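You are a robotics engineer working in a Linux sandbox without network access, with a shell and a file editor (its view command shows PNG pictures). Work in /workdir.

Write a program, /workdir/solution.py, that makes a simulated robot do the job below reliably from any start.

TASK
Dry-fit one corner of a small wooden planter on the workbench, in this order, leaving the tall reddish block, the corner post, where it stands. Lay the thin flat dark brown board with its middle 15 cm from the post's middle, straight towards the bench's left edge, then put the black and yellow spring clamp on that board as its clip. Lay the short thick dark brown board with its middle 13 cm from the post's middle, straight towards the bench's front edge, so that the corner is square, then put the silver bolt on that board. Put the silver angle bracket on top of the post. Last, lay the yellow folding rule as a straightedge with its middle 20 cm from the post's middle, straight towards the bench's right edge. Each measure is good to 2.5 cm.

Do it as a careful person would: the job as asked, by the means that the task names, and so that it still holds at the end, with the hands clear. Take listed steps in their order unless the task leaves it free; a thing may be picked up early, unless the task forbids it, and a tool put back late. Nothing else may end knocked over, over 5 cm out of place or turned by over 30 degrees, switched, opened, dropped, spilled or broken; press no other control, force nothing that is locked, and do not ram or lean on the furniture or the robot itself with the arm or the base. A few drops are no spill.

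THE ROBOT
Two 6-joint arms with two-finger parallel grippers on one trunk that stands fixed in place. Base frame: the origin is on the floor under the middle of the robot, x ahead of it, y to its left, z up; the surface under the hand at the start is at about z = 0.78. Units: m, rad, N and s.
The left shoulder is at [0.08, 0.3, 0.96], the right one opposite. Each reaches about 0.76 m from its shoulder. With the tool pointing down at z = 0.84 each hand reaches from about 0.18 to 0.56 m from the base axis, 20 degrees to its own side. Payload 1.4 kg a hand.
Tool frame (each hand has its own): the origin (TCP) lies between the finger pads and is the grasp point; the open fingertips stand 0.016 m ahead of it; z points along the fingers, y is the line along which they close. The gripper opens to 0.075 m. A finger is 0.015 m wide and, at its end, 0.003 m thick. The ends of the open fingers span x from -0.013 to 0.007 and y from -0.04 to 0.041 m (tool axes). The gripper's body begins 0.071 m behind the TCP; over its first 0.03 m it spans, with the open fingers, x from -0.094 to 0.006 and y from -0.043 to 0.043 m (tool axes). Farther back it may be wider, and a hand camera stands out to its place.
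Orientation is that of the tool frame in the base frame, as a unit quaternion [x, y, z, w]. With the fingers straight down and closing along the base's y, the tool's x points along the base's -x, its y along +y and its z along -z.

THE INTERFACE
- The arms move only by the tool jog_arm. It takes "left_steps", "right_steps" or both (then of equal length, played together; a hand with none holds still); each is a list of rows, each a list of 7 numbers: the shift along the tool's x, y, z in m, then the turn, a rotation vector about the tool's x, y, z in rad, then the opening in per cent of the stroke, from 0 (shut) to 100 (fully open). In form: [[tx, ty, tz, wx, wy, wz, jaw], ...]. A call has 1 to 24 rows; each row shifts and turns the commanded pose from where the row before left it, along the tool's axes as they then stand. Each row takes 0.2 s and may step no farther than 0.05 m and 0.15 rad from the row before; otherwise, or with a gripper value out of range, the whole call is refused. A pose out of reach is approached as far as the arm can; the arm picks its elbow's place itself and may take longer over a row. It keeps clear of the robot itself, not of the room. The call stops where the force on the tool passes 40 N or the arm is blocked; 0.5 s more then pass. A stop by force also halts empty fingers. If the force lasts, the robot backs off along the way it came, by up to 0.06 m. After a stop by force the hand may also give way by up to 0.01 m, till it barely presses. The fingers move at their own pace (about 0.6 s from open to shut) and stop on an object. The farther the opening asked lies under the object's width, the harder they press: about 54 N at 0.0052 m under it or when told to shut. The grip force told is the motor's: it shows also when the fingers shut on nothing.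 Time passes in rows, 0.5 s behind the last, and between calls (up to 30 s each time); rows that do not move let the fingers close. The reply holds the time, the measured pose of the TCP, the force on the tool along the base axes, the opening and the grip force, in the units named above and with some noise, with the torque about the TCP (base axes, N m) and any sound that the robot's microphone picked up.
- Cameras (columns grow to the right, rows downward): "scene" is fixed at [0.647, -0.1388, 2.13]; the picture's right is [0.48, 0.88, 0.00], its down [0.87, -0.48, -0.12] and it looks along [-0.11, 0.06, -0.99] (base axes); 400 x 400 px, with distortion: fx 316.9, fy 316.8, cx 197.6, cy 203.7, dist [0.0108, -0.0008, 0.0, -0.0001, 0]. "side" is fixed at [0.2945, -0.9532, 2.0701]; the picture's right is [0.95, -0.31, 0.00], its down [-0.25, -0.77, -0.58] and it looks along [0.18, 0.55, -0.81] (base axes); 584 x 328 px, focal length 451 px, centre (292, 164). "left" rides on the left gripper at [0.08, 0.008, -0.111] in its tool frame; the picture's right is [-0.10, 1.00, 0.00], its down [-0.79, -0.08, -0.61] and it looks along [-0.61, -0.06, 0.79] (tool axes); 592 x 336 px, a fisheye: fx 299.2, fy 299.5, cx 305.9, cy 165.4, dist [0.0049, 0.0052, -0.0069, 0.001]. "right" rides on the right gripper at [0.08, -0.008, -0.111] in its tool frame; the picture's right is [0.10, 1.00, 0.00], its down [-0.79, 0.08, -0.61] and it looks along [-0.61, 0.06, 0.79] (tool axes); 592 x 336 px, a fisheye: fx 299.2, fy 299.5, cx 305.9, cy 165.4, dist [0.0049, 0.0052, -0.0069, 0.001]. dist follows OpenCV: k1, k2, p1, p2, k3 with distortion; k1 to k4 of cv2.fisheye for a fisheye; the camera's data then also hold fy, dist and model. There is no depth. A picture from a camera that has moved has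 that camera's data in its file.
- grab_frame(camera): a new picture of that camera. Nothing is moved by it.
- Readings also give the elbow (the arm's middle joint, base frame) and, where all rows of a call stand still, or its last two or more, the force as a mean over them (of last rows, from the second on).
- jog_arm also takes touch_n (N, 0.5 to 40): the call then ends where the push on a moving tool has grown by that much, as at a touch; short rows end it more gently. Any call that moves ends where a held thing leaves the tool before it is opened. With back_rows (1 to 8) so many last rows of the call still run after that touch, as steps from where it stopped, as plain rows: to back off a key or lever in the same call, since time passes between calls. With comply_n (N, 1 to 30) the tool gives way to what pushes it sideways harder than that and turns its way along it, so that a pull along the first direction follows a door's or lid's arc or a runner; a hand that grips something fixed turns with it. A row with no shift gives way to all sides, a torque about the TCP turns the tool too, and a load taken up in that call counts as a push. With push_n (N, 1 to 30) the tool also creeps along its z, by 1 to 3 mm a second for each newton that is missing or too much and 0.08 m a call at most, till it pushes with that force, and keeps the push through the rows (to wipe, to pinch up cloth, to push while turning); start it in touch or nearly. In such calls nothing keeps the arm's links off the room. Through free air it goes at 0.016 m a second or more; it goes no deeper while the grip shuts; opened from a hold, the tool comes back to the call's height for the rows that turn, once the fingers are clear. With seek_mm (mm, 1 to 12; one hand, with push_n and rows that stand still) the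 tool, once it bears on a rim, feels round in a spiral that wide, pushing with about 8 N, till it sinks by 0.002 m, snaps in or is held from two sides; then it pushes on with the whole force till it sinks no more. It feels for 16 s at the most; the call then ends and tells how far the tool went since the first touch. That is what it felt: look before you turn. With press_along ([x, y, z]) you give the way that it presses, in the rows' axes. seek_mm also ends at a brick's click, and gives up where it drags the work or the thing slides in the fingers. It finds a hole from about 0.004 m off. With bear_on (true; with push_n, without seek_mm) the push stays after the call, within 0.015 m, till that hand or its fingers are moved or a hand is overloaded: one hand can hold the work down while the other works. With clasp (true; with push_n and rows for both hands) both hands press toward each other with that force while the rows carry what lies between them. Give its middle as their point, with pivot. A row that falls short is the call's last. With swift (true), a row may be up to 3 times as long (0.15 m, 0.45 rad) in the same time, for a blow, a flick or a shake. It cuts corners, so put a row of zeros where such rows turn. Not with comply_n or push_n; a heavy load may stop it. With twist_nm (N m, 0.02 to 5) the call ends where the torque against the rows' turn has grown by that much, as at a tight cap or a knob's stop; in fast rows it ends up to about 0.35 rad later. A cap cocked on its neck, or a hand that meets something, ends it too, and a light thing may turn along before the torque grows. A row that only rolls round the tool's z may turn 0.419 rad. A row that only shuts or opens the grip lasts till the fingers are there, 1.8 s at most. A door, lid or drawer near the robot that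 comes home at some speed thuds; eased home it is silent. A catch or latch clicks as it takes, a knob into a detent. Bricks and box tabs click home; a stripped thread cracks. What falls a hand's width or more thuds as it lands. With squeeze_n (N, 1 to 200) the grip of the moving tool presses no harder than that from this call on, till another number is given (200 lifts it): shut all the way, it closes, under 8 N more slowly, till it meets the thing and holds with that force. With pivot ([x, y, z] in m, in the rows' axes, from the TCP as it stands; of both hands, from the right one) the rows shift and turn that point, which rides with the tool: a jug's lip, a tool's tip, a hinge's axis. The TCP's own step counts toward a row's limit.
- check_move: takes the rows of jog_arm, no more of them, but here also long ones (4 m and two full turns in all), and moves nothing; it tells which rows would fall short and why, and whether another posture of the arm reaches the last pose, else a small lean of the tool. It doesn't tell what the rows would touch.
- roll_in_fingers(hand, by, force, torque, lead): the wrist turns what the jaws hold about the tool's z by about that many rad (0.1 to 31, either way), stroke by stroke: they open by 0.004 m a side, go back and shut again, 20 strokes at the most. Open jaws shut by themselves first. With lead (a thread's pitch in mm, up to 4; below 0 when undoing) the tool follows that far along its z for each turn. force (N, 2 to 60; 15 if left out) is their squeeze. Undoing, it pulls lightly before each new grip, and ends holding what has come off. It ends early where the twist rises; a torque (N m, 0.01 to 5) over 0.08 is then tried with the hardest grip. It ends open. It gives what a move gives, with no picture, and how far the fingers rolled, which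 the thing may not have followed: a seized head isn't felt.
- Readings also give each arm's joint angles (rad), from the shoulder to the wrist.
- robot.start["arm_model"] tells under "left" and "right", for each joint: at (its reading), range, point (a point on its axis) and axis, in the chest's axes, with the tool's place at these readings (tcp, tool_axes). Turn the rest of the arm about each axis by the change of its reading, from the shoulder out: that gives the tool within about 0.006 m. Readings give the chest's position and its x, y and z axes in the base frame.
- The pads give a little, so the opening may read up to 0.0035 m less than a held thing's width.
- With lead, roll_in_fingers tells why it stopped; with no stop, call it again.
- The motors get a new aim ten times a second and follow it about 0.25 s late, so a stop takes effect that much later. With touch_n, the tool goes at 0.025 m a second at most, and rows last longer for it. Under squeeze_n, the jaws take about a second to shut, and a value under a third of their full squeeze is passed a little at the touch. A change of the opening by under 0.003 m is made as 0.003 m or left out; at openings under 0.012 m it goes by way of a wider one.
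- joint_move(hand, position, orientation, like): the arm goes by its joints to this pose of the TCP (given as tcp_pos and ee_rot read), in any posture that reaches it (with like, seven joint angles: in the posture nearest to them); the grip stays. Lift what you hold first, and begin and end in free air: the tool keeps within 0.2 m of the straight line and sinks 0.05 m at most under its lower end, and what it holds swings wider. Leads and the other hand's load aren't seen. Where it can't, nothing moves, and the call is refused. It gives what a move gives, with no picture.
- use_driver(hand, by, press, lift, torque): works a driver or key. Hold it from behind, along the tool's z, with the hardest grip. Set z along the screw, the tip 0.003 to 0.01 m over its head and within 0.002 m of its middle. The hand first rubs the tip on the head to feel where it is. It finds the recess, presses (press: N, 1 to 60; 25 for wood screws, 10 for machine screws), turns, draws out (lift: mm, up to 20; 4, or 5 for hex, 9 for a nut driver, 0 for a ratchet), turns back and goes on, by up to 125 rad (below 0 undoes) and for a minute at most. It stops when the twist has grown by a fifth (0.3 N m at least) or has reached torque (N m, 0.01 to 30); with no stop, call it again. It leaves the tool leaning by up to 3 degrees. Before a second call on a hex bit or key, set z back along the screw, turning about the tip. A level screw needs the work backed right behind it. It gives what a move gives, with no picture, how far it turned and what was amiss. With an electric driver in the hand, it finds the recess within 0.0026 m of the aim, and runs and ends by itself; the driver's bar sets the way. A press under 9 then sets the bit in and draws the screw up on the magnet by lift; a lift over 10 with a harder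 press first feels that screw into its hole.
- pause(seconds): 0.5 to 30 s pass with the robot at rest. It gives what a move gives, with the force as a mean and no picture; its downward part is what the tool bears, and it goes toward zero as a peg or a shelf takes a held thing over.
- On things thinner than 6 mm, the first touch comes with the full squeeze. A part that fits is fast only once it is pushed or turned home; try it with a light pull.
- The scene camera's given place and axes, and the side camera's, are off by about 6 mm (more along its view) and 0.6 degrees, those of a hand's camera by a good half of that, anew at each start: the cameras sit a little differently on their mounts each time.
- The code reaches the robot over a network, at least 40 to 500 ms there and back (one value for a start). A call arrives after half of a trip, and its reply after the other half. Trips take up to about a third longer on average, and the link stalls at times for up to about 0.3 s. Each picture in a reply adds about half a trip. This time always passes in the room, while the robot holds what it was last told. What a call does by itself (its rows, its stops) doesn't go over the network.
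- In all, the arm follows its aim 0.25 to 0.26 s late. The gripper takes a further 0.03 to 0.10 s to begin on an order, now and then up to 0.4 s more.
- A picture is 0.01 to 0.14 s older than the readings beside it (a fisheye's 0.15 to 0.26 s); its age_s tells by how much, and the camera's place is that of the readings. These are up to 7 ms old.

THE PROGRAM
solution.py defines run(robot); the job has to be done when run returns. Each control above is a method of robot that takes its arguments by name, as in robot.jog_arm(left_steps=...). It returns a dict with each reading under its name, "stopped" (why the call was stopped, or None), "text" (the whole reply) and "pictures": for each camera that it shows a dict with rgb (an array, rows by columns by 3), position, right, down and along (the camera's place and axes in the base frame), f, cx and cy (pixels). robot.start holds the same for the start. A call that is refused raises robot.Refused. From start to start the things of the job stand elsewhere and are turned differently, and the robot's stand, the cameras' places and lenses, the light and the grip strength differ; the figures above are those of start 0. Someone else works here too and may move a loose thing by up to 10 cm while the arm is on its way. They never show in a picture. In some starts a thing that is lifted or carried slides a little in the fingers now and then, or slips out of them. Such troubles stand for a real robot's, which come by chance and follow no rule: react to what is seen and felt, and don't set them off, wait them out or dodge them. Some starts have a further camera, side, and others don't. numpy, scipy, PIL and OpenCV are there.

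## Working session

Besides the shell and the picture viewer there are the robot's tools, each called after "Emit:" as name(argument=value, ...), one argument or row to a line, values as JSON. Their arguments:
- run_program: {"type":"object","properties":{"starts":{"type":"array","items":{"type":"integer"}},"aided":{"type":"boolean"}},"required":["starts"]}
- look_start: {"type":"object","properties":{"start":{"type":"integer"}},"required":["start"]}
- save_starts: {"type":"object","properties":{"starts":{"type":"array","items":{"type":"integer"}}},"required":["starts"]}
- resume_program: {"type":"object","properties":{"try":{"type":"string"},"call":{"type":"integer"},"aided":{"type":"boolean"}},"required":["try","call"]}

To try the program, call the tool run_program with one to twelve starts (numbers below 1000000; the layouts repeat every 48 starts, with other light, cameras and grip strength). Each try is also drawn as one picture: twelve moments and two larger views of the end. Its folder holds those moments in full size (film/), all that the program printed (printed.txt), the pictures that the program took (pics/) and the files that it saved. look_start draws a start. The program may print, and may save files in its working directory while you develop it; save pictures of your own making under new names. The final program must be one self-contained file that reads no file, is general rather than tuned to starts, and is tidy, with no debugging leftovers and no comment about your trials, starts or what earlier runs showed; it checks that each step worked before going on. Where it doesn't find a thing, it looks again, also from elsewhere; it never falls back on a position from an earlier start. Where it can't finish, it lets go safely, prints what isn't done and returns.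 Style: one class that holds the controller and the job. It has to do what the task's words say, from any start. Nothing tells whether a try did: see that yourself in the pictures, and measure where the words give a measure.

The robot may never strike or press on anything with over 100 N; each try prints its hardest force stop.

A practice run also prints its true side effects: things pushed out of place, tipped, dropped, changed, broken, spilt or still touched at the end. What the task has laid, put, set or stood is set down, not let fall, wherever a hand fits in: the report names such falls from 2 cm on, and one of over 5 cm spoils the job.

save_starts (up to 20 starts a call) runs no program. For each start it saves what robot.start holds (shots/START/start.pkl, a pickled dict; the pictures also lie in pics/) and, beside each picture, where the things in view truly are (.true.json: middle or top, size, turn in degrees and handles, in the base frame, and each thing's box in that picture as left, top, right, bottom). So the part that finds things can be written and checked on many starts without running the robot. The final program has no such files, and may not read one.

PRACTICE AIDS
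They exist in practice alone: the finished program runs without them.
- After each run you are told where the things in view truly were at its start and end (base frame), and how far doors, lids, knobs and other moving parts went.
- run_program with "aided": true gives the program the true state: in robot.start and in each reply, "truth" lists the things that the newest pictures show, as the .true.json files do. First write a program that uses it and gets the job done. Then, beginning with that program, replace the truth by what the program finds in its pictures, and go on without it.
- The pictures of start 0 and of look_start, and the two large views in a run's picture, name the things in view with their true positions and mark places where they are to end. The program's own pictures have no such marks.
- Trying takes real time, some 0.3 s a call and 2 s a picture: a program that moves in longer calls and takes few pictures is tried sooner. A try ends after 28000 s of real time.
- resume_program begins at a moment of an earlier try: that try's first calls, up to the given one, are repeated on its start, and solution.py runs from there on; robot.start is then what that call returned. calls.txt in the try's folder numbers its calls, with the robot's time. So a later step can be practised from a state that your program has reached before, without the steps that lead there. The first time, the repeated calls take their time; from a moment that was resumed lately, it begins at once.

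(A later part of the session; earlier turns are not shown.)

```bash
cd /workdir && cat src/6_path.py src/7_plan.py
```

```text
    # ------------------------------------------------------------------ paths

    def room_around(self, arm, postures, bodies):
        """For each posture, the gap between the arm with its load and all around it. The post gets a wider berth."""
        points, radii = self.arm_spheres(arm, postures, max(arm.opening, self.grip_width(arm)))
        if arm.held:
            load = carry(self.chain(arm, postures)[0] @ arm.grip.load, arm.held.shape.skin)
            points, radii = np.concatenate([points, load], 1), np.r_[radii, np.zeros(load.shape[1])]
        beside = max(self.bench[1][1], 0.65) if self.bench else 0.65
        return np.min([self.clearance(points, bodies + [self.trunk], radii),
                       0.65 * self.clearance(points, [body for body in bodies if body.name == "post"], radii),
                       (points[..., 2] - radii).min(1) - BENCH_Z, beside - (np.abs(points[..., 1]) + radii).max(1)], 0)

    def waypoints(self, arm, ends, spread):
        """Random postures round the way between two postures."""
        shares = self.random.uniform(-0.3, 1.3, (900, 1))
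        poses = self.chain(arm, ends[0] + shares.clip(0, 1) * (ends[1] - ends[0]))[0]
        way = np.diff(self.chain(arm, ends)[0][:, :3, 3], axis=0)
        shifts = way * ((shares + self.random.normal(0, 0.3, (900, 3))).clip(0, 1) - shares.clip(0, 1))
        shifts += self.random.uniform([-0.07, -0.05, 0], [0.02, 0.05, 0.2], (900, 3)) * [spread, spread, 1]
        postures, reach = self.solve(arm, shifted(poses, shifts * self.random.uniform(0.1, 1.2, (900, 1))))
        postures[:, 3:] += self.random.normal(0, 0.12 * spread ** 2, (900, 3)) * (reach[:, None] < 0.002)
        postures[:, 2:4] = np.clip(postures[:, 2:4], [0.45, -1.35], [2.9, 1.35])
        return postures[(self.joint_room(arm, postures) > 0.03) & (np.abs(postures[:, 4] - np.pi / 2) < 1.25)]

    @staticmethod
    def thinned(nodes, more, count):
        """Some postures, followed by those of some more that best fill the gaps between them."""
        gaps = np.linalg.norm((more[:, None] - nodes) * LEVERS, axis=2).min(1)
        for _ in range(min(count, len(more))):
            nodes = np.vstack([nodes, more[gaps.argmax()]])
            gaps = np.minimum(gaps, np.linalg.norm((more - nodes[-1]) * LEVERS, axis=1))
        return nodes

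    def find_path(self, arm, goal):
        """A short joint path to a posture that keeps clear of everything and keeps a load low, or None."""
        bodies = self.bodies(arm.held.name if arm.held else None)
        nodes = ends = np.array([self.posture(arm), goal])
        end_places = self.chain(arm, ends)[0][:, :3, 3]
        end_gaps = np.minimum(self.room_around(arm, ends, bodies), 0.02) - 0.004

        def clear(postures):
            places = self.chain(arm, postures)[0][:, None, :3, 3]
            wanted = (end_gaps + 0.2 * np.linalg.norm(places - end_places, axis=2)).min(1)
            return self.room_around(arm, postures, bodies) >= np.minimum(wanted, 0.03)

        @cache
        def joined(a, b):
            count = int(np.abs((nodes[b] - nodes[a]) * LEVERS).max() / 0.012) + 3
            return clear(np.linspace(nodes[a], nodes[b], count)).all()

        if joined(0, 1):
            return list(ends)
        for spread in (1.0, 2.0, 3.0):
            more = np.vstack([ends, self.waypoints(arm, ends, spread)])
            nodes = self.thinned(nodes, more[clear(more)], 160)
            heights = (self.chain(arm, nodes)[0][:, 2, 3] - end_places[:, 2].max()).clip(0) * bool(arm.held)
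            lengths = np.linalg.norm((nodes[:, None] - nodes) * LEVERS, axis=2) + 0.002
            neighbours = lengths <= np.sort(lengths)[:, :16].max(1)
            neighbours[:2] = True
            lengths = lengths ** 1.4 * (1 + 15 * (heights[:, None] + heights)) * (neighbours | neighbours.T)
            for _ in range(400):
                before, route = dijkstra(lengths, indices=0, return_predecessors=True)[1], [1]
                if before[1] < 0:
                    break
                while route[0] != 0:
                    route.insert(0, before[route[0]])
                blocked = [pair for pair in zip(route, route[1:]) if not joined(*pair)]
                if not blocked:
                    path = [0]
                    while path[-1] != 1:
                        path.append(next(node for node in reversed(route) if joined(path[-1], node)))
                    return list(nodes[path])
                for a, b in blocked:
                    lengths[a, b] = lengths[b, a] = 0
        return None

    def travel(self, arm, goal):
        """Take an arm to a posture, round whatever is in the way."""
        path = self.find_path(arm, goal)
        if path is None:
            raise Setback(f"no free way for the {arm.side} arm")
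        self.follow({arm.side: path}, 0.025 if arm.held else 0.035)

    def rest_posture(self, arm):
        return np.array([-1.1, -0.2, 2.05, 1.25, np.pi / 2, 0.0]) + self.calibration[OFFSET[arm.side]]

    def park(self, arm):
        """Fold an arm aside, out of the overhead camera's way. Empty fingers open as it sets out again."""
        if np.abs(self.posture(arm) - self.rest_posture(arm)).max() > 0.1:
            self.travel(arm, self.rest_posture(arm))
        if not arm.held:
            arm.opening = STROKE

    def visit(self, arm, goal):
        """Take an arm to a posture over the bench, with the other one out of its way."""
        self.park(next(other for other in self.arms.values() if other is not arm))
        self.travel(arm, goal)

    def viewpoints(self, arm, target, bodies):
        """Free postures in which an arm's camera has a point in plain view, the best first."""
        yaw, tilt, span, aside = block(np.radians(np.arange(-160, 161, 16)), np.radians(np.arange(-24, 43, 11)),
                                       (0.2, 0.24, 0.29), (-0.5, 0, 0.5)).T
        axes, gaze = tool_axes(yaw, tilt), unit(np.c_[0.15 * np.abs(aside) - 0.45, aside, 0 * yaw + 0.89])
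        eyes = target - np.einsum("nij,nj->ni", axes, gaze) * span[:, None]
        postures, reach = self.solve(arm, frame(eyes - axes @ arm.camera[:3, 3], axes))
        sight = target + np.linspace(0.15, 1, 18)[:, None] * (eyes - target)[:, None]
        free = ((reach > 0.006) & (self.clearance(sight, bodies) > 0.015)
                & (self.room_around(arm, postures, self.bodies()) > 0.03))
        order = np.argsort(2 * tilt ** 2 + 4 * span + 0.1 * np.abs(postures[:, 5]) + 2 * np.abs(aside))
        return postures[order[free[order]]], eyes[order[free[order]]]

    # ------------------------------------------------------------------ planning

    def strain(self, arm, tools):
        """Postures for tool poses and their cost, infinite where they are out of reach."""
        postures, reach = self.solve(arm, tools)
        cost = 0.02 / np.maximum(reach, 1e-3) + 0.8 * (postures[..., 4] - np.pi / 2) ** 2 + 0.1 * postures[..., 5] ** 2
        return postures, np.where(reach > 0.004, cost, np.inf)

    @staticmethod
    def crowding(gaps):
        return np.where(gaps > 0.004, (0.016 / np.maximum(gaps, 0.004)) ** 2, np.inf)

    def pose_cost(self, arm, tools, openings, bodies):
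        """The cost of tool poses, from the arm's strain and from how close it comes to things."""
        postures, cost = self.strain(arm, tools)
        near = np.isfinite(cost)
        if near.any():
            points, radii = self.arm_spheres(arm, postures[near], openings[near])
            above = (points[..., 2] - radii)[:, radii > 0].min(1) - BENCH_Z
            cost[near] += self.crowding(np.minimum(self.clearance(points, bodies + [self.trunk], radii), above))
        return cost

    def station_cost(self, arm, tools, exits, openings, bodies):
        """The cost of working at tool poses, and for each the best of its shifts to a pose in free air."""
        cost, leaving = self.pose_cost(arm, tools, openings, bodies), np.full(exits.shape[:2], np.inf)
        near = np.isfinite(cost)
        for k in range(exits.shape[1]):
            leaving[near, k] = 0.2 * k + np.max([
                self.pose_cost(arm, shifted(tools[near], share * exits[near, k]), openings[near], bodies)
                for share in (0.5, 1)], 0)
        return np.maximum(cost, leaving.min(1)), exits[np.arange(len(exits)), leaving.argmin(1)]

    def grasp_costs(self, arm, grasps, pose, bodies):
        """The cost of each grasp of a thing at a pose, and the shift from it to free air."""
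        exits = grasps.exits @ pose[:3, :3].T
        costs, exits = self.station_cost(arm, pose @ grasps.poses, exits, grasps.openings, bodies)
        return costs + grasps.costs, exits

    def surroundings(self, thing, ignored=()):
        """What a hand at a thing has to keep off. It may come close to the top of the thing's base."""
        base = self.things.get(STEPS[thing.name])
        if base is None or base.pose is None or base.name in ignored:
            return self.bodies(thing.name, *ignored)
        low, high = base.shape.boxes[0]
        return self.bodies(thing.name, base.name, *ignored) + [self.crate(base.pose, low, high - [0, 0, 0.012])]

    def target(self, name):
        """The pose on the bench that the job gives to a board or the rule."""
        ahead, left = STEPS[name]
        return flat_pose(*(self.things["post"].pose[:2, 3] + [ahead, left]), BENCH_Z, np.arctan2(left, ahead))

    def lane(self, thing, bodies):
        """Poses from a plank's target back towards the robot, with the cost of pushing it home from each."""
        poses = shifted(self.target(thing.name), np.outer(np.arange(26), [-0.01, 0, 0]))
        skins = carry(poses, thing.shape.skin)
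        gaps = np.minimum(self.clearance(skins, [body for body in bodies if body.name in self.things]),
                          self.clearance(skins, self.clutter) + 0.025)
        lane = Record(poses=poses, lying=self.crowding(gaps), pushing=np.full(len(poses), np.inf))
        if STEPS[thing.name][1]:
            lane.arm = self.arms["left" if STEPS[thing.name][1] > 0 else "right"]
            for tilt, roll in PUSHES:
                axes = tool_axes(0, tilt) @ turn([0, 0, 1], roll * lane.arm.sign)
                tips = self.fingertips(STROKE) @ axes.T
                tips = tips[tips[:, 2] < tips[:, 2].min() + 0.02]
                corner = [tips[:, 0].max() + thing.shape.size[1] / 2, tips[:, 1].mean(), tips[:, 2].min() - 0.0045]
                lane.tools = frame(poses[:, :3, 3] - corner, axes)
                if self.solve(lane.arm, lane.tools[0])[1] > 0.012:
                    break
            cost = self.pose_cost(lane.arm, lane.tools, np.full(len(poses), STROKE), bodies)
            lane.pushing[:-2] = np.maximum.accumulate(cost + lane.lying)[2:]
        return lane

    def goals(self, thing, bodies):
        """The poses in which a thing may be set down for its step, and their costs."""
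        base = self.things.get(STEPS[thing.name])
        if base is None:
            lane = self.lane(thing, bodies)
            costs = np.r_[lane.lying[:2] + [0, 1.5], np.inf, lane.pushing[3:] + 3 + 0.1 * np.arange(3, len(lane.poses))]
            return Record(poses=lane.poses, costs=costs)
        places = [(0, 0, 0)]
        if base.name == "post":
            places = [*block((-0.012, 0, 0.012), (-0.012, 0, 0.012), (0,)),
                      *block((-0.012,), (-0.012, 0.012), (0.14, 0.28))]
        x, y, tip = np.repeat(places, 36, 0).T
        yaw = np.tile(np.radians(np.arange(0, 360, 10)), len(places))
        seats = flat_pose(0, 0, 0, yaw + yaw_of(base.pose)) @ frame([*np.negative(SEATS[thing.name]), 0])
        poses = frame(base.pose[:3, 3] + np.c_[x, y, 0 * x], turn([0, -1, 0], tip)) @ seats
        poses[:, 2, 3] += base.pose[2, 3] + base.shape.size[2] - carry(poses, thing.shape.skin)[..., 2].min(1)
        askew = np.abs({"clamp": np.cos(yaw), "bolt": np.sin(yaw), "bracket": 0 * yaw}[thing.name])
        gaps = self.clearance(carry(poses, thing.shape.skin), [body for body in bodies if body.pose is not base.pose])
        costs = np.where(askew < 0.8, 4 * askew ** 2 + 80 * np.hypot(x, y) + 20 * tip, np.inf)
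        return Record(poses=poses, costs=costs + self.crowding(gaps))

    def free_spots(self, thing):
        """Poses on the bench where a thing is out of the way of all that is still to do."""
        x, y, yaw = block(np.arange(0.31, 0.62, 0.04), np.arange(-0.44, 0.49, 0.04),
                          np.arange(0, thing.shape.period, np.pi / 6)).T
        poses = flat_pose(x, y, BENCH_Z, yaw)
        skins = carry(poses, thing.shape.skin[::3])
        taken = self.bodies(thing.name)
        for name, step in STEPS.items():
            if name not in self.done and not isinstance(step, str) and not name == thing.name == self.next_step():
                half = np.abs(self.target(name)[:2, :2]) @ self.things[name].shape.size[:2] / 2
                middle = frame(self.target(name)[:3, 3])
                taken.append(self.crate(middle, (*-half, 0), (*half, 0.1)))
                if step[1] and name == self.next_step() and middle[0, 3] > 0.55:
                    taken += [self.crate(middle, (0.5 - middle[0, 3], -half[1], 0), (*half, 0.1)),
                              self.crate(middle, (0.3 - middle[0, 3], -0.04, 0), (0, 0.04, 0.1))]
        gaps = self.clearance(skins, taken)
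        free = (gaps > 0.018) & self.on_bench(skins, -0.01).all(1) & self.on_bench(poses[:, :3, 3], 0.06)
        costs = (0.04 / np.maximum(gaps, 0.018)) ** 2 + 4 * np.linalg.norm(poses[:, :2, 3] - thing.pose[:2, 3], axis=1)
        return Record(poses=poses[free], costs=costs[free])

    def best_setting(self, arm, grasps, costs, goals, bodies):
        """The cheapest pair of a grasp and a goal that an arm can serve, or None."""
        usable, open_goals = np.flatnonzero(np.isfinite(costs)), np.flatnonzero(np.isfinite(goals.costs))
        usable = usable[np.argsort(costs[usable])[:600 if len(open_goals) < 100 else 200]]
        open_goals = open_goals[np.argsort(goals.costs[open_goals])[:500]]
        if not len(usable) or not len(open_goals):
            return None
        goal, grasp = (index.ravel() for index in np.meshgrid(open_goals, usable))
        tools, known = goals.poses[goal] @ grasps.holds[grasp], goals.costs[goal] + costs[grasp]
        least, best = known + self.strain(arm, tools)[1], None
        for batch in np.array_split(np.argsort(least)[:6000], 15):
            if not len(batch) or least[batch[0]] >= (best.cost - 0.3 if best else np.inf):
                break
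            exits = grasps.exits[grasp[batch]] @ np.swapaxes(goals.poses[goal[batch], :3, :3], 1, 2)
            cost, exits = self.station_cost(arm, tools[batch], exits, grasps.openings[grasp[batch]], bodies)
            k = (cost + known[batch]).argmin()
            if cost[k] + known[batch[k]] < (best.cost if best else np.inf):
                best = Record(arm=arm, cost=cost[k] + known[batch[k]], grasp=grasp[batch[k]],
                              goal=goals.poses[goal[batch[k]]], exit=exits[k])
        return best

    def plan_transfer(self, thing, goals, bodies):
        """The cheapest way to take a thing and set it down at one of some goals, or None."""
        grasps, plans = thing.shape.grasps, []
        swung = carry(thing.pose @ grasps.poses @ inverse(grasps.holds), thing.shape.skin[::3])
        gap = self.clearance(carry(thing.pose, thing.shape.skin)[None], bodies)[0]
        knocking = 20 * (self.clearance(swung, bodies) < min(gap, 0.005) - 0.001)
        for arm in self.arms.values():
            costs, exits = self.grasp_costs(arm, grasps, thing.pose, bodies)
            plan = self.best_setting(arm, grasps, costs + knocking, goals, bodies)
            if plan:
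                plan.thing, plan.goals, plan.entry = thing, goals, exits[plan.grasp]
                plans.append(plan)
        return min(plans, key=lambda plan: plan.cost, default=None)

    def onward_costs(self, thing, spots, goals, bodies):
        """Roughly what it would cost to take a thing on from each of some spots to its goals."""
        grasps, onward = thing.shape.grasps, np.full(len(spots.poses), np.inf)
        plain = np.flatnonzero(np.abs(grasps.poses - grasps.holds).max((1, 2)) < 1e-6)
        plain, open_goals = plain[np.argsort(grasps.costs[plain])[:200]], np.argsort(goals.costs)[:500]
        for arm in self.arms.values():
            tools = goals.poses[open_goals, None] @ grasps.holds[plain]
            costs = self.strain(arm, tools)[1] + goals.costs[open_goals, None]
            tools = tools[costs.argmin(0), np.arange(len(plain))]
            costs = costs.min(0) + grasps.costs[plain] + self.pose_cost(arm, tools, grasps.openings[plain], bodies)
            best = np.argsort(costs)[:24]
            taking = self.strain(arm, spots.poses[:, None] @ grasps.poses[plain[best]])[1]
            onward = np.minimum(onward, (taking + costs[best]).min(1))
        return onward

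    def plan_stopover(self, thing, goals, bodies):
        """A move to a free spot from which a thing can be taken on to its goals, or None."""
        spots = self.free_spots(thing)
        spots.costs += self.onward_costs(thing, spots, goals, bodies)
        return self.plan_transfer(thing, spots, bodies)

    def plan_clearing(self, thing):
        """A move that takes a thing out of the way, or None."""
        spots, bodies = self.free_spots(thing), self.surroundings(thing)
        spots.costs += 20 * (np.linalg.norm(spots.poses[:, :2, 3] - thing.pose[:2, 3], axis=1) < 0.06)
        base = self.things.get(STEPS[thing.name])
        if base and base.name in STEPS:
            now, base.pose = base.pose, self.target(base.name)
            spots.costs += 0.5 * np.minimum(self.onward_costs(thing, spots, self.goals(thing, []), []), 20)
            base.pose = now
        return self.plan_transfer(thing, spots, bodies)

    def plan_step(self, thing):
        """The next move for a thing's step: straight there, by a stopover, or first clearing the way."""
        others = [other for other in self.bodies(thing.name) if other.name in STEPS]
        movable = [other for other in others if other.name not in self.done]
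        riders = [other for other in others if STEPS[other.name] == thing.name and other.pose[2, 3] > BENCH_Z]
        if riders:
            return self.plan_clearing(riders[0])
        best, best_cost = None, np.inf
        for blockers in (group for count in range(3) for group in combinations(movable, count)):
            bodies = self.surroundings(thing, [other.name for other in blockers])
            for planner, detour in ((self.plan_transfer, 0), (self.plan_stopover, 5)):
                extra = detour + 8 * len(blockers)
                if best_cost > extra + 8:
                    plan = planner(thing, self.goals(thing, bodies), bodies)
                    cost = plan.cost + extra if plan else np.inf
                    if cost < best_cost and blockers:
                        plan = next(filter(None, map(self.plan_clearing, blockers)), None)
                    if plan and cost < best_cost:
                        best, best_cost = plan, cost
        return best

    def ease(self, thing, pose):
        """How well the hands get at a thing at some pose. It is zero where no grasp reaches it."""
        bodies = self.surroundings(thing)
        return sum(np.exp(-self.grasp_costs(arm, thing.shape.grasps, pose, bodies)[0] / 8).sum()
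                   for arm in self.arms.values())

    def remoteness(self, pose):
        """How far a pose is from the nearer shoulder."""
        return min(np.linalg.norm(pose[:2, 3] - arm.points[0, :2]) for arm in self.arms.values())

    @staticmethod
    def contacts(thing, axes):
        """Where a fingertip may meet a thing to move it along the first of some axes, and how far before that it
        comes down: on the bench behind the thing, or right on a flat top."""
        skin = carry(thing.pose, thing.shape.skin[thing.shape.skin[:, 2] > 0.008] * [1, 1, 0])
        along, across = ((skin - skin.mean(0)) @ axes[:, :2]).T
        for share, lead in product((-0.6, 0, 0.6), (0.022, 0.035)):
            met = np.abs(across - share * np.abs(across).max()) < 0.008
            if met.any():
                yield skin.mean(0) + axes[:, :2] @ [along[met].min(), across[met].mean()], lead
        for part, _ in thing.shape.parts:
            top = part[part[:, 2] > part[:, 2].max() - 0.001]
            if np.ptp(top[:, :2], axis=0).min() > 0.03:
                yield carry(thing.pose, top).mean(0), 0.0

    def slides(self, thing, bodies):
        """The harmless ways to slide a thing with a fingertip: its start, its travel and the thing's new pose."""
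        inertia = (thing.shape.size[:2] ** 2).sum() / 12
        for axes in turn([0, 0, 1], np.arange(16) * np.pi / 8):
            for contact, lead in self.contacts(thing, axes):
                way, poses = axes[:, 0], [thing.pose]
                while len(poses) < 11 and abs(change_between(thing.pose, poses[-1])[5]) < 0.7:
                    lever = (contact + 0.01 * (len(poses) - 1) * way - poses[-1][:3, 3]) * [1, 1, 0]
                    spin = np.cross(lever, way) / (inertia + lever @ lever)
                    poses.append(displaced(poses[-1], 0.01 * np.r_[way - np.cross(spin, lever), spin]))
                poses = np.array(poses)
                gaps = self.clearance(carry(poses, thing.shape.skin), bodies)
                free = gaps > np.minimum(gaps[0] + 0.001 * np.arange(len(poses)), 0.03) - 0.003
                room = np.cumprod(free & self.on_bench(poses[:, :3, 3], 0.04)).sum() - 1
                for count in {room, min(room, 4)} if room > 2 else ():
                    yield contact - lead * way, (0.01 * count + 0.7 * lead) * way, poses[count]

    def plan_nudge(self, thing):
        """A push or drag with the fingertips that takes a thing to where the hands get at it best, or None."""
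        yaw, tilt, roll = np.radians(block(np.arange(-75, 76, 15), (10, 30, 45, 57, 68), np.arange(-120, 121, 30))).T
        tools = frame([0, 0, 0], tool_axes(yaw, tilt) @ turn([0, 0, 1], roll))
        tips = carry(tools, self.fingertips(NUDGE_OPENING))
        tools = shifted(tools, np.c_[-tips[..., :2].mean(1), 0.005 - tips[..., 2].min(1)])
        tools = tools[carry(tools, self.hand_points(NUDGE_OPENING))[..., 2].min(1) > 0.003]
        exits = np.stack([np.tile([0, 0, 0.06], (len(tools), 1)), 0.07 * unit([0, 0, 0.3] - tools[:, :3, 2])], 1)
        openings, others, plans = np.full(len(tools), NUDGE_OPENING), self.bodies(thing.name), []
        for (start, travel, goal), arm in product(self.slides(thing, others), self.arms.values()):
            starts, press = shifted(tools, start), 0.014 * (start[2] > BENCH_Z + 0.001)
            costs, entries = self.station_cost(arm, starts, exits, openings, self.bodies())
            for share in (1, 0.67, 0.33):
                on = np.isfinite(costs)
                further = shifted(starts[on], share * travel)
                costs[on] = costs[on].clip(self.station_cost(arm, further, entries[on, None], openings[on], others)[0])
            best = costs.argmin()
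            if np.isinf(costs[best]):
                continue
            ease, outward = self.ease(thing, goal), self.remoteness(goal) - self.remoteness(thing.pose)
            if ease or outward < 0:
                cost = costs[best] - 4 * np.log(ease + 1e-4) + 150 * outward - 1000 * press
                plans.append(Record(arm=arm, cost=cost, start=starts[best], entry=entries[best],
                                    travel=travel, press=press, goal=goal))
        return min(plans, key=lambda plan: plan.cost, default=None)
```

```bash
cd /workdir && cat src/8_job.py
```

```text
    # ------------------------------------------------------------------ looking around

    @staticmethod
    def adopt(thing, found, sure, fair=0.2):
        """Believe a fit, and count it as checked from a score on. Without a fair fit the thing is lost."""
        if found and found.score > fair:
            thing.pose, thing.shape, thing.checked = found.pose, found.shape, found.score > sure
        else:
            thing.pose, thing.checked = None, False

    @staticmethod
    def lose(thing):
        thing.misses.append(thing.pose)
        thing.pose, thing.checked, thing.upset = None, False, thing.touched or thing.looks > 2

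    def track(self, thing, view):
        """Find a thing in an overhead view. A known pose stands unless the view has changed and shows a better one."""
        known = thing.pose is not None and (thing.checked or thing.name in SEATS)
        if known:
            change = view.tones - self.scene.tones
            change = sample(change, self.project(view, carry(thing.pose, thing.shape.skin))) - np.median(change, (0, 1))
            (score,), (sight,) = self.outline_match(view, self.visible_part(view, thing, thing.pose),
                                                    thing.shape, thing.pose[None], 0.002)
            if np.abs(change).mean() < 0.03 or sight < 0.2:
                return
        found = self.search(thing, [view])
        if not known or max(found.score - 0.15 if found else 0, 0.12) > score:
            small = thing.name in SEATS
            self.adopt(thing, found, np.inf if small else 0.5, 0.2 if small or thing.touched else 0.4)

    def survey(self):
        """Fold the arms aside and read the things, the clutter and the map from above."""
        for arm in self.arms.values():
            self.attempt(self.park, arm)
        first, second = (self.robot.grab_frame(camera="scene")["pictures"]["scene"] for _ in range(2))
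        view = self.make_view(first, self.overhead)
        view.rgb = (view.rgb + second["rgb"]) / 2
        for arm in self.arms.values():
            self.hide_arm(view, arm)
        if self.bench is None:
            self.find_bench(view)
        self.add_colours(view)
        for thing in self.things.values():
            self.track(thing, view)
        self.find_clutter(view)
        grey, shown = self.bench_texture(view, np.s_[:, :])
        self.scene, self.map = view, Record(grey=grey, shown=shown)

    def sweep(self, scatter, close_views=()):
        """Look over the bench with both hands, for the calibration and for all things in doubt."""
        views = []
        for arm, lookout in product(self.arms.values(), LOOKOUTS):
            x, y, z, yaw, tilt = lookout + scatter * self.random.normal(0, [0.02, 0.04, 0.0, 0.4, 0.1])
            posture, reach = self.solve(arm, frame([x, y * arm.sign, z], tool_axes(yaw * arm.sign, tilt)))
            free = reach > 0.003 and self.room_around(arm, posture[None], self.bodies())[0] > 0.03
            if free and self.attempt(self.visit, arm, posture):
                views.append(self.look(arm))
        views = [self.scene, *close_views] + [view for view in views if view.registered]
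        for thing in self.things.values():
            if not thing.checked:
                self.adopt(thing, self.search(thing, views), np.inf if thing.touched else 0.85 * PROOF[thing.name])
            elif thing.name == "post":
                self.adopt(thing, self.fit(thing, thing.shape, thing.pose, views, 0.009), 0.33)

    def anchor_map(self):
        """Correct the overhead camera's pose by what the arms have found, so that the map lies in the base frame."""
        error = self.calibration[:4].copy()
        self.overhead = self.as_mapped(self.overhead, -error)
        self.bench = tuple(corner - error[:2] for corner in self.bench)
        for body in self.bodies():
            body.pose = self.as_mapped(body.pose, -error)
        self.doubt -= self.doubt[:, :4] @ np.linalg.solve(self.doubt[:4, :4], self.doubt[:4])
        self.calibration[:4] = self.doubt[:4] = self.doubt[:, :4] = 0

    def inspect(self, thing):
        """Make sure of a thing's pose with a hand's camera, from several sides if need be, or else look for it."""
        target, views, tried = thing.pose[:3, 3] + [0, 0, thing.shape.size[2] / 2], [], []
        blinds = [body for body in self.bodies(thing.name) if body.name != STEPS[thing.name]]
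        for arm in sorted(self.arms.values(), key=lambda arm: np.linalg.norm(self.tool_pose(arm)[:3, 3] - target)):
            for posture, eye in zip(*self.viewpoints(arm, target, blinds)):
                if len(views) > 2 or len(tried) > 5 or any(np.linalg.norm(eye - other) < 0.08 for other in tried):
                    continue
                tried.append(eye)
                if self.attempt(self.visit, arm, posture):
                    views.append(self.look(arm))
                    found = self.best_fit(thing, [thing.pose], views)
                    share = 1.2 - 0.13 * len(views) - 0.04 * min(self.times_missed(thing, thing.pose), 2)
                    tipped = found and found.shape is not thing.shapes[0]
                    if found and found.score > PROOF[thing.name] * (share + 0.15 * tipped):
                        thing.looks = 0
                        self.adopt(thing, found, 0.0)
                        return
        print(f"The {thing.name} isn't where it seemed to be.")
        self.lose(thing)
        self.survey()
        self.sweep(1.0, views)

    # ------------------------------------------------------------------ handling

    def approach(self, arm, goal, way_in):
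        """Take a hand to a pose in free air before a goal, and look from there."""
        self.visit(arm, self.solve(arm, shifted(goal, way_in))[0])
        return self.look(arm)

    def enter(self, arm, goal, way_in):
        """Go gently from free air to a goal. Returns how far short of it the tool is held up."""
        arm.way_out = shifted(goal, way_in)
        self.settle(arm, arm.way_out)
        return self.settle(arm, goal, 0.006)

    def withdraw(self, arm):
        """Go back to free air, if the hand is at a goal."""
        goal, arm.way_out = arm.way_out, None
        if goal is not None and self.glide(arm, goal, 0.01) > 0.007:
            self.glide(arm, goal, 0.01)

    def holds(self, arm):
        width = self.grip_width(arm)
        return width > 0.0007 and abs(width + 0.001 - arm.grip.width) < 0.002 + 0.18 * arm.grip.width

    def pick(self, plan):
        """Look at a thing from just before it, grip it, check the grip by its width, and lift it."""
        arm, thing, grasps = plan.arm, plan.thing, plan.thing.shape.grasps
        grasp, arm.opening = grasps.poses[plan.grasp], grasps.openings[plan.grasp]
        arm.grip = Record(choice=plan.grasp, width=grasps.widths[plan.grasp], opening=arm.opening)
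        view = self.approach(arm, thing.pose @ grasp, plan.entry)
        found = self.fit(thing, thing.shape, thing.pose, [view], 0.009, firmness=8.0)
        if found.sight > 0.25:
            if found.score < PROOF[thing.name] * (0.62 if thing.checked else 0.85):
                self.lose(thing)
                raise Setback(f"the {thing.name} isn't before the fingers")
            self.reconcile(arm, view, thing, found)
        goal, upset = thing.pose @ grasp, thing.upset
        thing.touched, thing.upset, thing.checked = True, True, False
        if self.enter(arm, goal, plan.entry) < 0.008:
            miss = (inverse(goal) @ self.tool_pose(arm))[:3, 3] * [1, 0, 1]
            self.set_fingers(arm, 0.0)
            if self.holds(arm):
                arm.held, arm.grip.load = thing, inverse(grasps.holds[plan.grasp] @ frame(miss))
                thing.upset, thing.stuck, thing.misses = upset, False, []
                self.withdraw(arm)
                return
            if self.grip_width(arm) < 0.001:
                self.lose(thing)
        grasps.costs += 3 * (np.abs(grasps.poses - grasp).max((1, 2)) < 0.25)
        raise Setback(f"the fingers didn't get hold of the {thing.name}")

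    def way_down(self, plan, goal):
        """The steepest way onto a goal that the arm has room for, and a high one onto the post."""
        on_post = plan.goal[2, 3] > BENCH_Z + 0.1
        shares, heights = block((0, 0.5, 1), (0.05, 0.04, 0.03) if on_post else (0.035, 0.028)).T
        ways = np.c_[np.outer(shares, plan.exit[:2]), heights]
        costs = 4 * shares - 150 * heights + self.pose_cost(
            plan.arm, shifted(goal, ways), np.full(len(ways), plan.arm.grip.opening), self.surroundings(plan.arm.held))
        return ways[costs.argmin()] if np.isfinite(costs.min()) else plan.exit

    def put(self, plan, leeway=0.03):
        """Set a load down. It may have slid in the fingers, so it may land early by some leeway."""
        arm, thing = plan.arm, plan.arm.held
        goal = shifted(plan.goal @ inverse(arm.grip.load), [0, 0, -0.002])
        way_in = self.way_down(plan, goal) + [0, 0, 0.002]
        self.approach(arm, goal, way_in)
        if not self.holds(arm):
            raise Setback(f"the {thing.name} has slipped out of the fingers")
        if self.enter(arm, goal, way_in) > leeway:
            raise Setback(f"something is in the way of the {thing.name}")
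        arm.way_out = shifted(goal, plan.exit + [0, 0, 0.002])
        self.release(arm)

    def release(self, arm):
        """Stop bearing on what is held, open the fingers and draw back."""
        self.glide(arm, self.tool_pose(arm))
        pose, thing, arm.held = self.tool_pose(arm) @ arm.grip.load, arm.held, None
        thing.pose = flat_pose(*pose[:2, 3], self.floor_under(thing, pose[:3, 3]), yaw_of(pose))
        self.set_fingers(arm, arm.grip.opening)
        self.withdraw(arm)

    def slide(self, arm, thing, start, travel, way_in, press=0.0):
        """Bring the fingertips down behind a thing, or press them some depth on it, move it along, and draw back."""
        thing.checked, thing.touched, back = False, True, unit(travel) * (not press)
        self.approach(arm, start, way_in)
        if self.enter(arm, start, way_in) > 0.008:
            raise Setback(f"the fingers don't get at the {thing.name}")
        for share in np.linspace(0, 1, int(np.linalg.norm(travel) / 0.031) + 2)[0 if press else 1:]:
            goal = shifted(start, share * travel)
            arm.way_out = shifted(goal, way_in - 0.03 * back)
            (self.glide if share < 1 or press else self.settle)(arm, shifted(goal, [0, 0, -press]), 0.008)
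            if np.linalg.norm((goal - self.tool_pose(arm))[:2, 3]) > 0.0085 + press:
                raise Setback(f"the {thing.name} doesn't slide")
        self.glide(arm, shifted(goal, [0, 0, 0.004] - 0.012 * back))
        self.withdraw(arm)

    def push(self, thing):
        """Push a plank that lies square before its target out to it with both fingertips. False if it can't be."""
        lane = self.lane(thing, self.bodies(thing.name))
        (back, aside), askew = self.misplacement(thing)
        index = round(-back / 0.01)
        if not 0 < index < len(lane.poses) or np.isinf(lane.pushing[index]) or abs(aside) > 0.011 or askew > 0.2:
            return False
        start, end = shifted(lane.tools[[index + 2, 0]], [0, aside, 0])
        lane.arm.opening = STROKE
        self.slide(lane.arm, thing, start, (end - start)[:3, 3], np.array([0, 0, 0.05]))
        thing.pose = self.target(thing.name)
        return True

    def nudge(self, thing):
        """Slide a thing that no grasp reaches to a better place on the bench."""
        stranded = thing.pose[2, 3] < BENCH_Z + 0.005 and not self.ease(thing, thing.pose)
        plan, thing.checked = self.plan_nudge(thing) if stranded else None, False
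        if plan is None:
            raise Setback(f"no way was found to move the {thing.name}")
        plan.arm.opening, thing.upset = NUDGE_OPENING, True
        self.slide(plan.arm, thing, plan.start, plan.travel, plan.entry, plan.press)
        thing.pose = plan.goal

    # ------------------------------------------------------------------ setbacks

    def attempt(self, move, *arguments):
        """Make a move and tell whether it worked. If it didn't, leave the hands empty and in free air."""
        try:
            move(*arguments)
            return True
        except Setback as setback:
            print(f"Setback: {setback}")
        for unload in (self.set_aside, self.set_aside, self.lower, self.lower):
            with suppress(Setback):
                self.recover(unload)
                break
        return False

    def recover(self, unload):
        """Note what has slipped, open empty fingers, back out, and unload what is still held."""
        self.reply = self.robot.pause(seconds=1.0)
        for arm in self.arms.values():
            if arm.held and not self.holds(arm):
                arm.held.pose, arm.held.upset, arm.held.fallen, arm.held = None, True, True, None
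                if arm.way_out is None:
                    arm.way_out = shifted(self.tool_pose(arm), [-0.01, 0, 0.03])
            if not arm.held and not arm.opening:
                self.set_fingers(arm, arm.grip.opening)
            self.withdraw(arm)
            if arm.held:
                unload(arm)

    def set_aside(self, arm):
        """Put what a hand holds on a free spot."""
        thing, grasps = arm.held, arm.held.shape.grasps
        costs = np.where(np.arange(len(grasps.costs)) == arm.grip.choice, 0, np.inf)
        plan = self.best_setting(arm, grasps, costs, self.free_spots(thing), self.surroundings(thing))
        if plan is None:
            raise Setback(f"there is no place for the {thing.name}")
        self.put(plan, np.inf)

    def lower(self, arm):
        """Lower what a hand holds till it rests on something, and let go."""
        tool = self.tool_pose(arm)
        height = carry(tool @ arm.grip.load, arm.held.shape.skin)[:, 2].min() - BENCH_Z
        with suppress(Setback):
            for share in np.linspace(0, 1, int(abs(height) / 0.015) + 2)[1:]:
                if self.glide(arm, shifted(tool, [0, 0, -share * height]), 0.006) > 0.008:
                    break
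        arm.way_out = tool
        self.release(arm)

    # ------------------------------------------------------------------ the job

    def misplacement(self, thing):
        """A plank's offset from its target, and by how much it is turned from it."""
        target = self.target(thing.name)
        return (thing.pose - target)[:2, 3], abs((yaw_of(thing.pose) - yaw_of(target) + np.pi / 2) % np.pi - np.pi / 2)

    def in_place(self, thing):
        """Whether a thing's step holds. What was passed or is hard to correct isn't moved again for a trifle."""
        base = self.things[STEPS[thing.name] if thing.name in SEATS else "post"]
        if thing.pose is None or base.pose is None or thing.fallen:
            return False
        if thing.name in SEATS:
            seat = carry(inverse(base.pose) @ thing.pose, [(*SEATS[thing.name], 0)])[0]
            return thing.checked and seat[2] > 0.01 and (np.abs(seat[:2]) < base.shape.size[:2] / 2 - 0.008).all()
        offset, askew = self.misplacement(thing)
        slack = 1.7 if thing.stuck else 1.5 if thing.name in self.done or thing.moves > 3 else 1.0
        return np.linalg.norm(offset) < 0.014 * slack and askew < 0.14 * slack

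    def next_step(self):
        return next((name for name in STEPS if name not in self.done), None)

    def settle_doubts(self):
        """Look for what is lost and look closely at what is unsure, a few times at the most."""
        for thing in self.things.values():
            while (thing.pose is None or thing.name in SEATS and not thing.checked) and thing.looks < 8:
                thing.looks += 1
                if thing.pose is None:
                    thing.upset = thing.touched or thing.looks > 2
                    self.sweep(1.0)
                else:
                    self.inspect(thing)

    def work_on(self, thing):
        """Make the next move for a thing's step. What has fallen is taken up again, wherever it lies."""
        fallen, thing.fallen = thing.fallen, False
        if not fallen and thing.name not in SEATS and self.push(thing):
            return
        plan = self.plan_step(thing)
        if plan:
            self.pick(plan)
            self.put(plan)
            if plan.thing.name in SEATS:
                self.inspect(plan.thing)
        elif thing.stuck:
            self.nudge(thing)
        else:
            thing.stuck = True
            self.inspect(thing)

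    def prepare(self):
        """Fold the arms, map the bench and calibrate the arms against the map."""
        paths = {}
        for side, arm in self.arms.items():
            self.find_seat(arm, self.robot.start["pictures"][side])
            raised = self.solve(arm, shifted(self.tool_pose(arm), [-0.03, 0, 0.07]))[0]
            paths[side] = [self.posture(arm), raised, self.rest_posture(arm)]
        self.attempt(self.follow, paths)
        self.survey()
        self.sweep(0.0)
        self.anchor_map()

    def run(self):
        """Measure the bench, work on the first step that doesn't hold, and so on till all of them do."""
        self.prepare()
        while True:
            self.survey()
            self.settle_doubts()
            self.done = {name for name in STEPS if self.in_place(self.things[name])}
            thing = self.things.get(self.next_step())
            if thing is None or thing.pose is None or self.things["post"].pose is None or thing.moves > 11:
                break
            thing.moves += 1
            self.attempt(self.work_on, thing)
        for arm in self.arms.values():
            self.attempt(self.park, arm)
        left = [name for name in STEPS if name not in self.done]
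        print("Not done: " + ", ".join(left) + "." if left else "All steps are done and measured.")


def run(robot):
    PlanterCorner(robot).run()
```

```bash
cd /workdir && ls runs/029* && cat runs/029_start38/printed.txt | tail -40; cat dev/hybrid.py; cat dev/dbg.py | head -120; grep -n "bracket" src/2_shapes.py
```

```text
calls.txt
film
film.png
log.pkl
log.txt
pics
printed.txt
solution.py
The bracket is nudged at call 179
The bracket isn't where it seemed to be.
The bracket is nudged at call 227
The bracket isn't where it seemed to be.
The bracket is nudged at call 271
The bracket isn't where it seemed to be.
All steps are done and measured.
RESULT post 0 | thin  2,3,0d,h20 clamp 7,-10,z22 thick 1,3,0d,h40 bolt 2,3,z29 brack -11,6,z95 rule -2,-5,-4d,h34


# replays the logged replies of RUN up to call N, then goes on with the real robot (use with resume_program)
class _Hybrid:
    def __init__(s, robot, run, n):
        import pickle
        s.r, s.Refused, s.i, s.n = robot, robot.Refused, 0, n
        s.start, s.log = pickle.load(open('/workdir/runs/%s/log.pkl' % run, 'rb'))
    def __getattr__(s, name):
        def call(**k):
            if s.i < s.n:
                c = s.log[s.i]; s.i += 1
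                assert c[0] == name, (s.i, c[0], name)
                return c[2]
            return getattr(s.r, name)(**k)
        return call
_run = run
def run(robot): _run(_Hybrid(robot, RUN, N))


_out, _print = open('log.txt', 'w'), print


def print(*a):
    _print(*a, file=_out)
    if str(a[0]).startswith(('Setback', 'The ', 'Not done', 'All steps', 'RESULT')): _print(*[str(x)[:200] for x in a])


class _Log:
    def __init__(s, robot):
        s.r, s.start, s.Refused, s.calls, s.truth, s.t = robot, robot.start, robot.Refused, [], {}, 0
        s.note(robot.start)
    def note(s, out):
        names = {'cherry block': 'post', 'spring clamp': 'clamp', 'angle bracket': 'bracket', 'folding rule': 'rule', 'bolt': 'bolt'}
        s.t = out.get('t', s.t)
        for t in out.get('truth', []) or []:
            n = names.get(t['name'])
            if t['name'] == 'walnut offcut': n = 'thin board' if max(t['size']) > .135 else 'thick board'
            if n: s.truth[n] = t
    def __getattr__(s, name):
        def call(**k):
            out = getattr(s.r, name)(**k)
            s.calls.append((name, k, out)); s.note(out)
            if out.get('stopped'): print('Setback (stop at call %d)' % len(s.calls)); print('   [%d] STOP %s' % (len(s.calls), out['stopped']))
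            return out
        return call
    def save(s):
        import pickle
        pickle.dump((s.start, s.calls), open('log.pkl', 'wb'))


class _Debug(PlanterCorner):
    def say(s, *a): print('[%d %.0fs]' % (len(s.robot.calls), s.robot.t), *a)
    def true(s, n):
        t = s.robot.truth.get(n)
        if t is None: return None
        p = flat_pose(*t['centre'][:2], t['centre'][2] - t['size'][2] / 2, np.radians(t['yaw']))
        return p @ frame([-0.002, -0.022, 0]) if n == 'clamp' else p
    def err(s, th, pose=None):
        pose = th.pose if pose is None else pose
        tp, post = s.true(th.name), s.true('post')
        if pose is None: return 'LOST'
        if tp is None or post is None or s.things['post'].pose is None: return '(%.3f %.3f %.0f)' % (*pose[:2, 3], np.degrees(yaw_of(pose)))
        d = (pose - tp)[:3, 3] - (0 if th.name == 'post' else (s.things['post'].pose - post)[:3, 3]); per = th.shape.period
        return '(%.0f %.0f %.0fd%s%s)' % (d[0] * 1e3, d[1] * 1e3, np.degrees((yaw_of(pose) - yaw_of(tp) + per / 2) % per - per / 2), ' z%.0f' % (d[2] * 1e3) if abs(d[2]) > .012 else '', ' S%d' % [x is th.shape for x in th.shapes].index(True) if th.shape is not th.shapes[0] else '')
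    def state(s): return ' '.join('%s%s%s' % (n[:5], '*' if th.checked else '', s.err(th)) for n, th in s.things.items())
    def survey(s):
        super().survey(); s.say('survey', s.state())
    def sweep(s, *a):
        super().sweep(*a); s.say('sweep ', s.state(), 'S', (s.calibration[:4] * 1e3).round(0))
    def adopt(s, th, found, *a):
        s.say('   adopt', th.name, found and '%.2f/%.2f %s' % (found.score, found.sight, s.err(th, found.pose) if th.shape else ''))
        return super().adopt(th, found, *a)
    def track(s, th, view):
        if th.pose is not None and (th.checked or th.name in SEATS):
            ch = view.tones - s.scene.tones; ch = np.abs(sample(ch, s.project(view, carry(th.pose, th.shape.skin))) - np.median(ch, (0, 1))).mean()
            if ch > .03: s.say('   track', th.name, 'change %.3f' % ch, 'score %.2f/%.2f' % tuple(x[0] for x in s.outline_match(view, s.visible_part(view, th, th.pose), th.shape, th.pose[None], 0.002)))
        super().track(th, view)
    def search(s, th, views):
        f = super().search(th, views)
        if th.pose is not None and (th.checked or th.name in SEATS) and f: s.say('   rival', th.name, '%.2f' % f.score, s.err(th, f.pose))
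        return f
    def look(s, arm):
        before = s.tool_pose(arm); v = super().look(arm)
        s.say('   look', arm.side, 'reg' if v.registered else 'UNREGISTERED', ((s.tool_pose(arm) - before)[:3, 3] * 1e3).round(1), 'h%.0f' % ((v.pose[2, 3] - .78) * 1e3)); return v
    def fit(s, th, shape, guess, views, span, *a, **k):
        f = super().fit(th, shape, guess, views, span, *a, **k)
        if len(views) == 1 and views[0].fisheye and span < .02: s.say('   fit', th.name, '%.2f/%.2f' % (f.score, f.sight), 'was', s.err(th, guess), 'now', s.err(th, f.pose))
        return f
    def reconcile(s, arm, view, th, found):
        before = s.tool_pose(arm); super().reconcile(arm, view, th, found)
        s.say('   reconciled', s.err(th), 'tool', ((s.tool_pose(arm) - before)[:3, 3] * 1e3).round(1))
    def best_fit(s, th, guesses, views):
        f = super().best_fit(th, guesses, views)
        if len(guesses) == 1 and views[0].fisheye: s.say('   inspect', th.name, len(views), f and '%.2f/%.2f %s' % (f.score, f.sight, s.err(th, f.pose)))
        return f
    def pick(s, p):
        g = p.thing.shape.grasps; T = p.thing.pose @ g.poses[p.grasp]
        s.say('PICK', p.thing.name, p.arm.side, 'w%.0f open%.0f tilt%.0f' % (g.widths[p.grasp] * 1e3, g.openings[p.grasp] * 1e3, np.degrees(np.arcsin(-g.holds[p.grasp][2, 0]))), 'slant%.0f' % np.degrees(np.linalg.norm(change_between(g.poses[p.grasp], g.holds[p.grasp])[3:])), 'cost%.1f' % p.cost, 'at', T[:3, 3].round(3), 'entry', p.entry.round(3))
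        super().pick(p)
    def put(s, p, *a):
        s.say('PUT', p.arm.held.name, p.goal[:3, 3].round(3), 'yaw%.0f' % np.degrees(yaw_of(p.goal)), 'exit', p.exit.round(3)); super().put(p, *a)
    def push(s, th):
        r = super().push(th)
        if r: s.say('PUSHED', th.name)
        return r
    def plan_nudge(s, th):
        p = super().plan_nudge(th)
        if p: s.say('NUDGE', th.name, p.arm.side, 'from', th.pose[:2, 3].round(3), 'to', p.goal[:2, 3].round(3), 'turn%.0f' % np.degrees(change_between(th.pose, p.goal)[5]), 'travel', p.travel.round(3), 'z', p.start[:3, 2].round(2), 'x', p.start[:3, 0].round(2), 'cost%.0f' % p.cost); print('The %s is nudged at call %d' % (th.name, len(s.robot.calls)))
        return p
    def glide(s, arm, goal, *a, **k):
        r = super().glide(arm, goal, *a, **k)
        s.say('      %s' % ('feel ' if a and a[0] < .009 else 'glide'), ((s.tool_pose(arm) - goal)[:3, 3] * 1e3).round(1), 'F', np.round(s.reply[arm.side + '_contact_force'], 0), 'w%.1f' % (s.grip_width(arm) * 1e3)); return r
    def set_fingers(s, arm, opening, **k):
        r = super().set_fingers(arm, opening, **k)
        s.say('      fingers %.0f -> %.1f' % (opening * 1e3, s.grip_width(arm) * 1e3), 'N', s.reply[arm.side + '_grip_force'], 'F', np.round(s.reply[arm.side + '_contact_force'], 0)); return r


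def run(robot):
    robot = _Log(robot)
    try:
        _Debug(robot).run()
        robot.grab_frame(camera='scene')
        T = robot.truth
        if T:
            c = lambda n: np.array(T[n]['centre']); p0 = [t for t in robot.start['truth'] if t['name'] == 'cherry block'][0]['centre']
            line = 'RESULT post %.0f |' % (np.linalg.norm(c('post') - p0) * 1e3)
            for n, st in STEPS.items():
                if isinstance(st, str): line += ' %s %.0f,%.0f,z%.0f' % (n[:5], *((c(n) - c(st)) * 1e3))
                else: line += ' %s %.0f,%.0f,%.0fd,h%.0f' % (n[:5], *((c(n) - c('post'))[:2] - st) * 1e3, (T[n]['yaw'] + 45) % 90 - 45, (c(n)[2] - .78) * 2e3)
            print(line)
    finally:
        robot.save()
        _out.close()
29:def angle_bracket():
53:    "bracket": (angle_bracket(), [AS_IS, ON_OTHER_LEG, ON_SIDE, ON_OTHER_SIDE, AS_ROOF]),
60:         "bolt": "thick board", "bracket": "post", "rule": (0.0, -0.2)}
63:PROOF = {**dict.fromkeys(MODELS, 0.38), "bracket": 0.41, "bolt": 0.52}
66:SEATS = {"clamp": (0.0, 0.013), "bolt": (-0.003, 0.0), "bracket": (-0.003, 0.0)}
```

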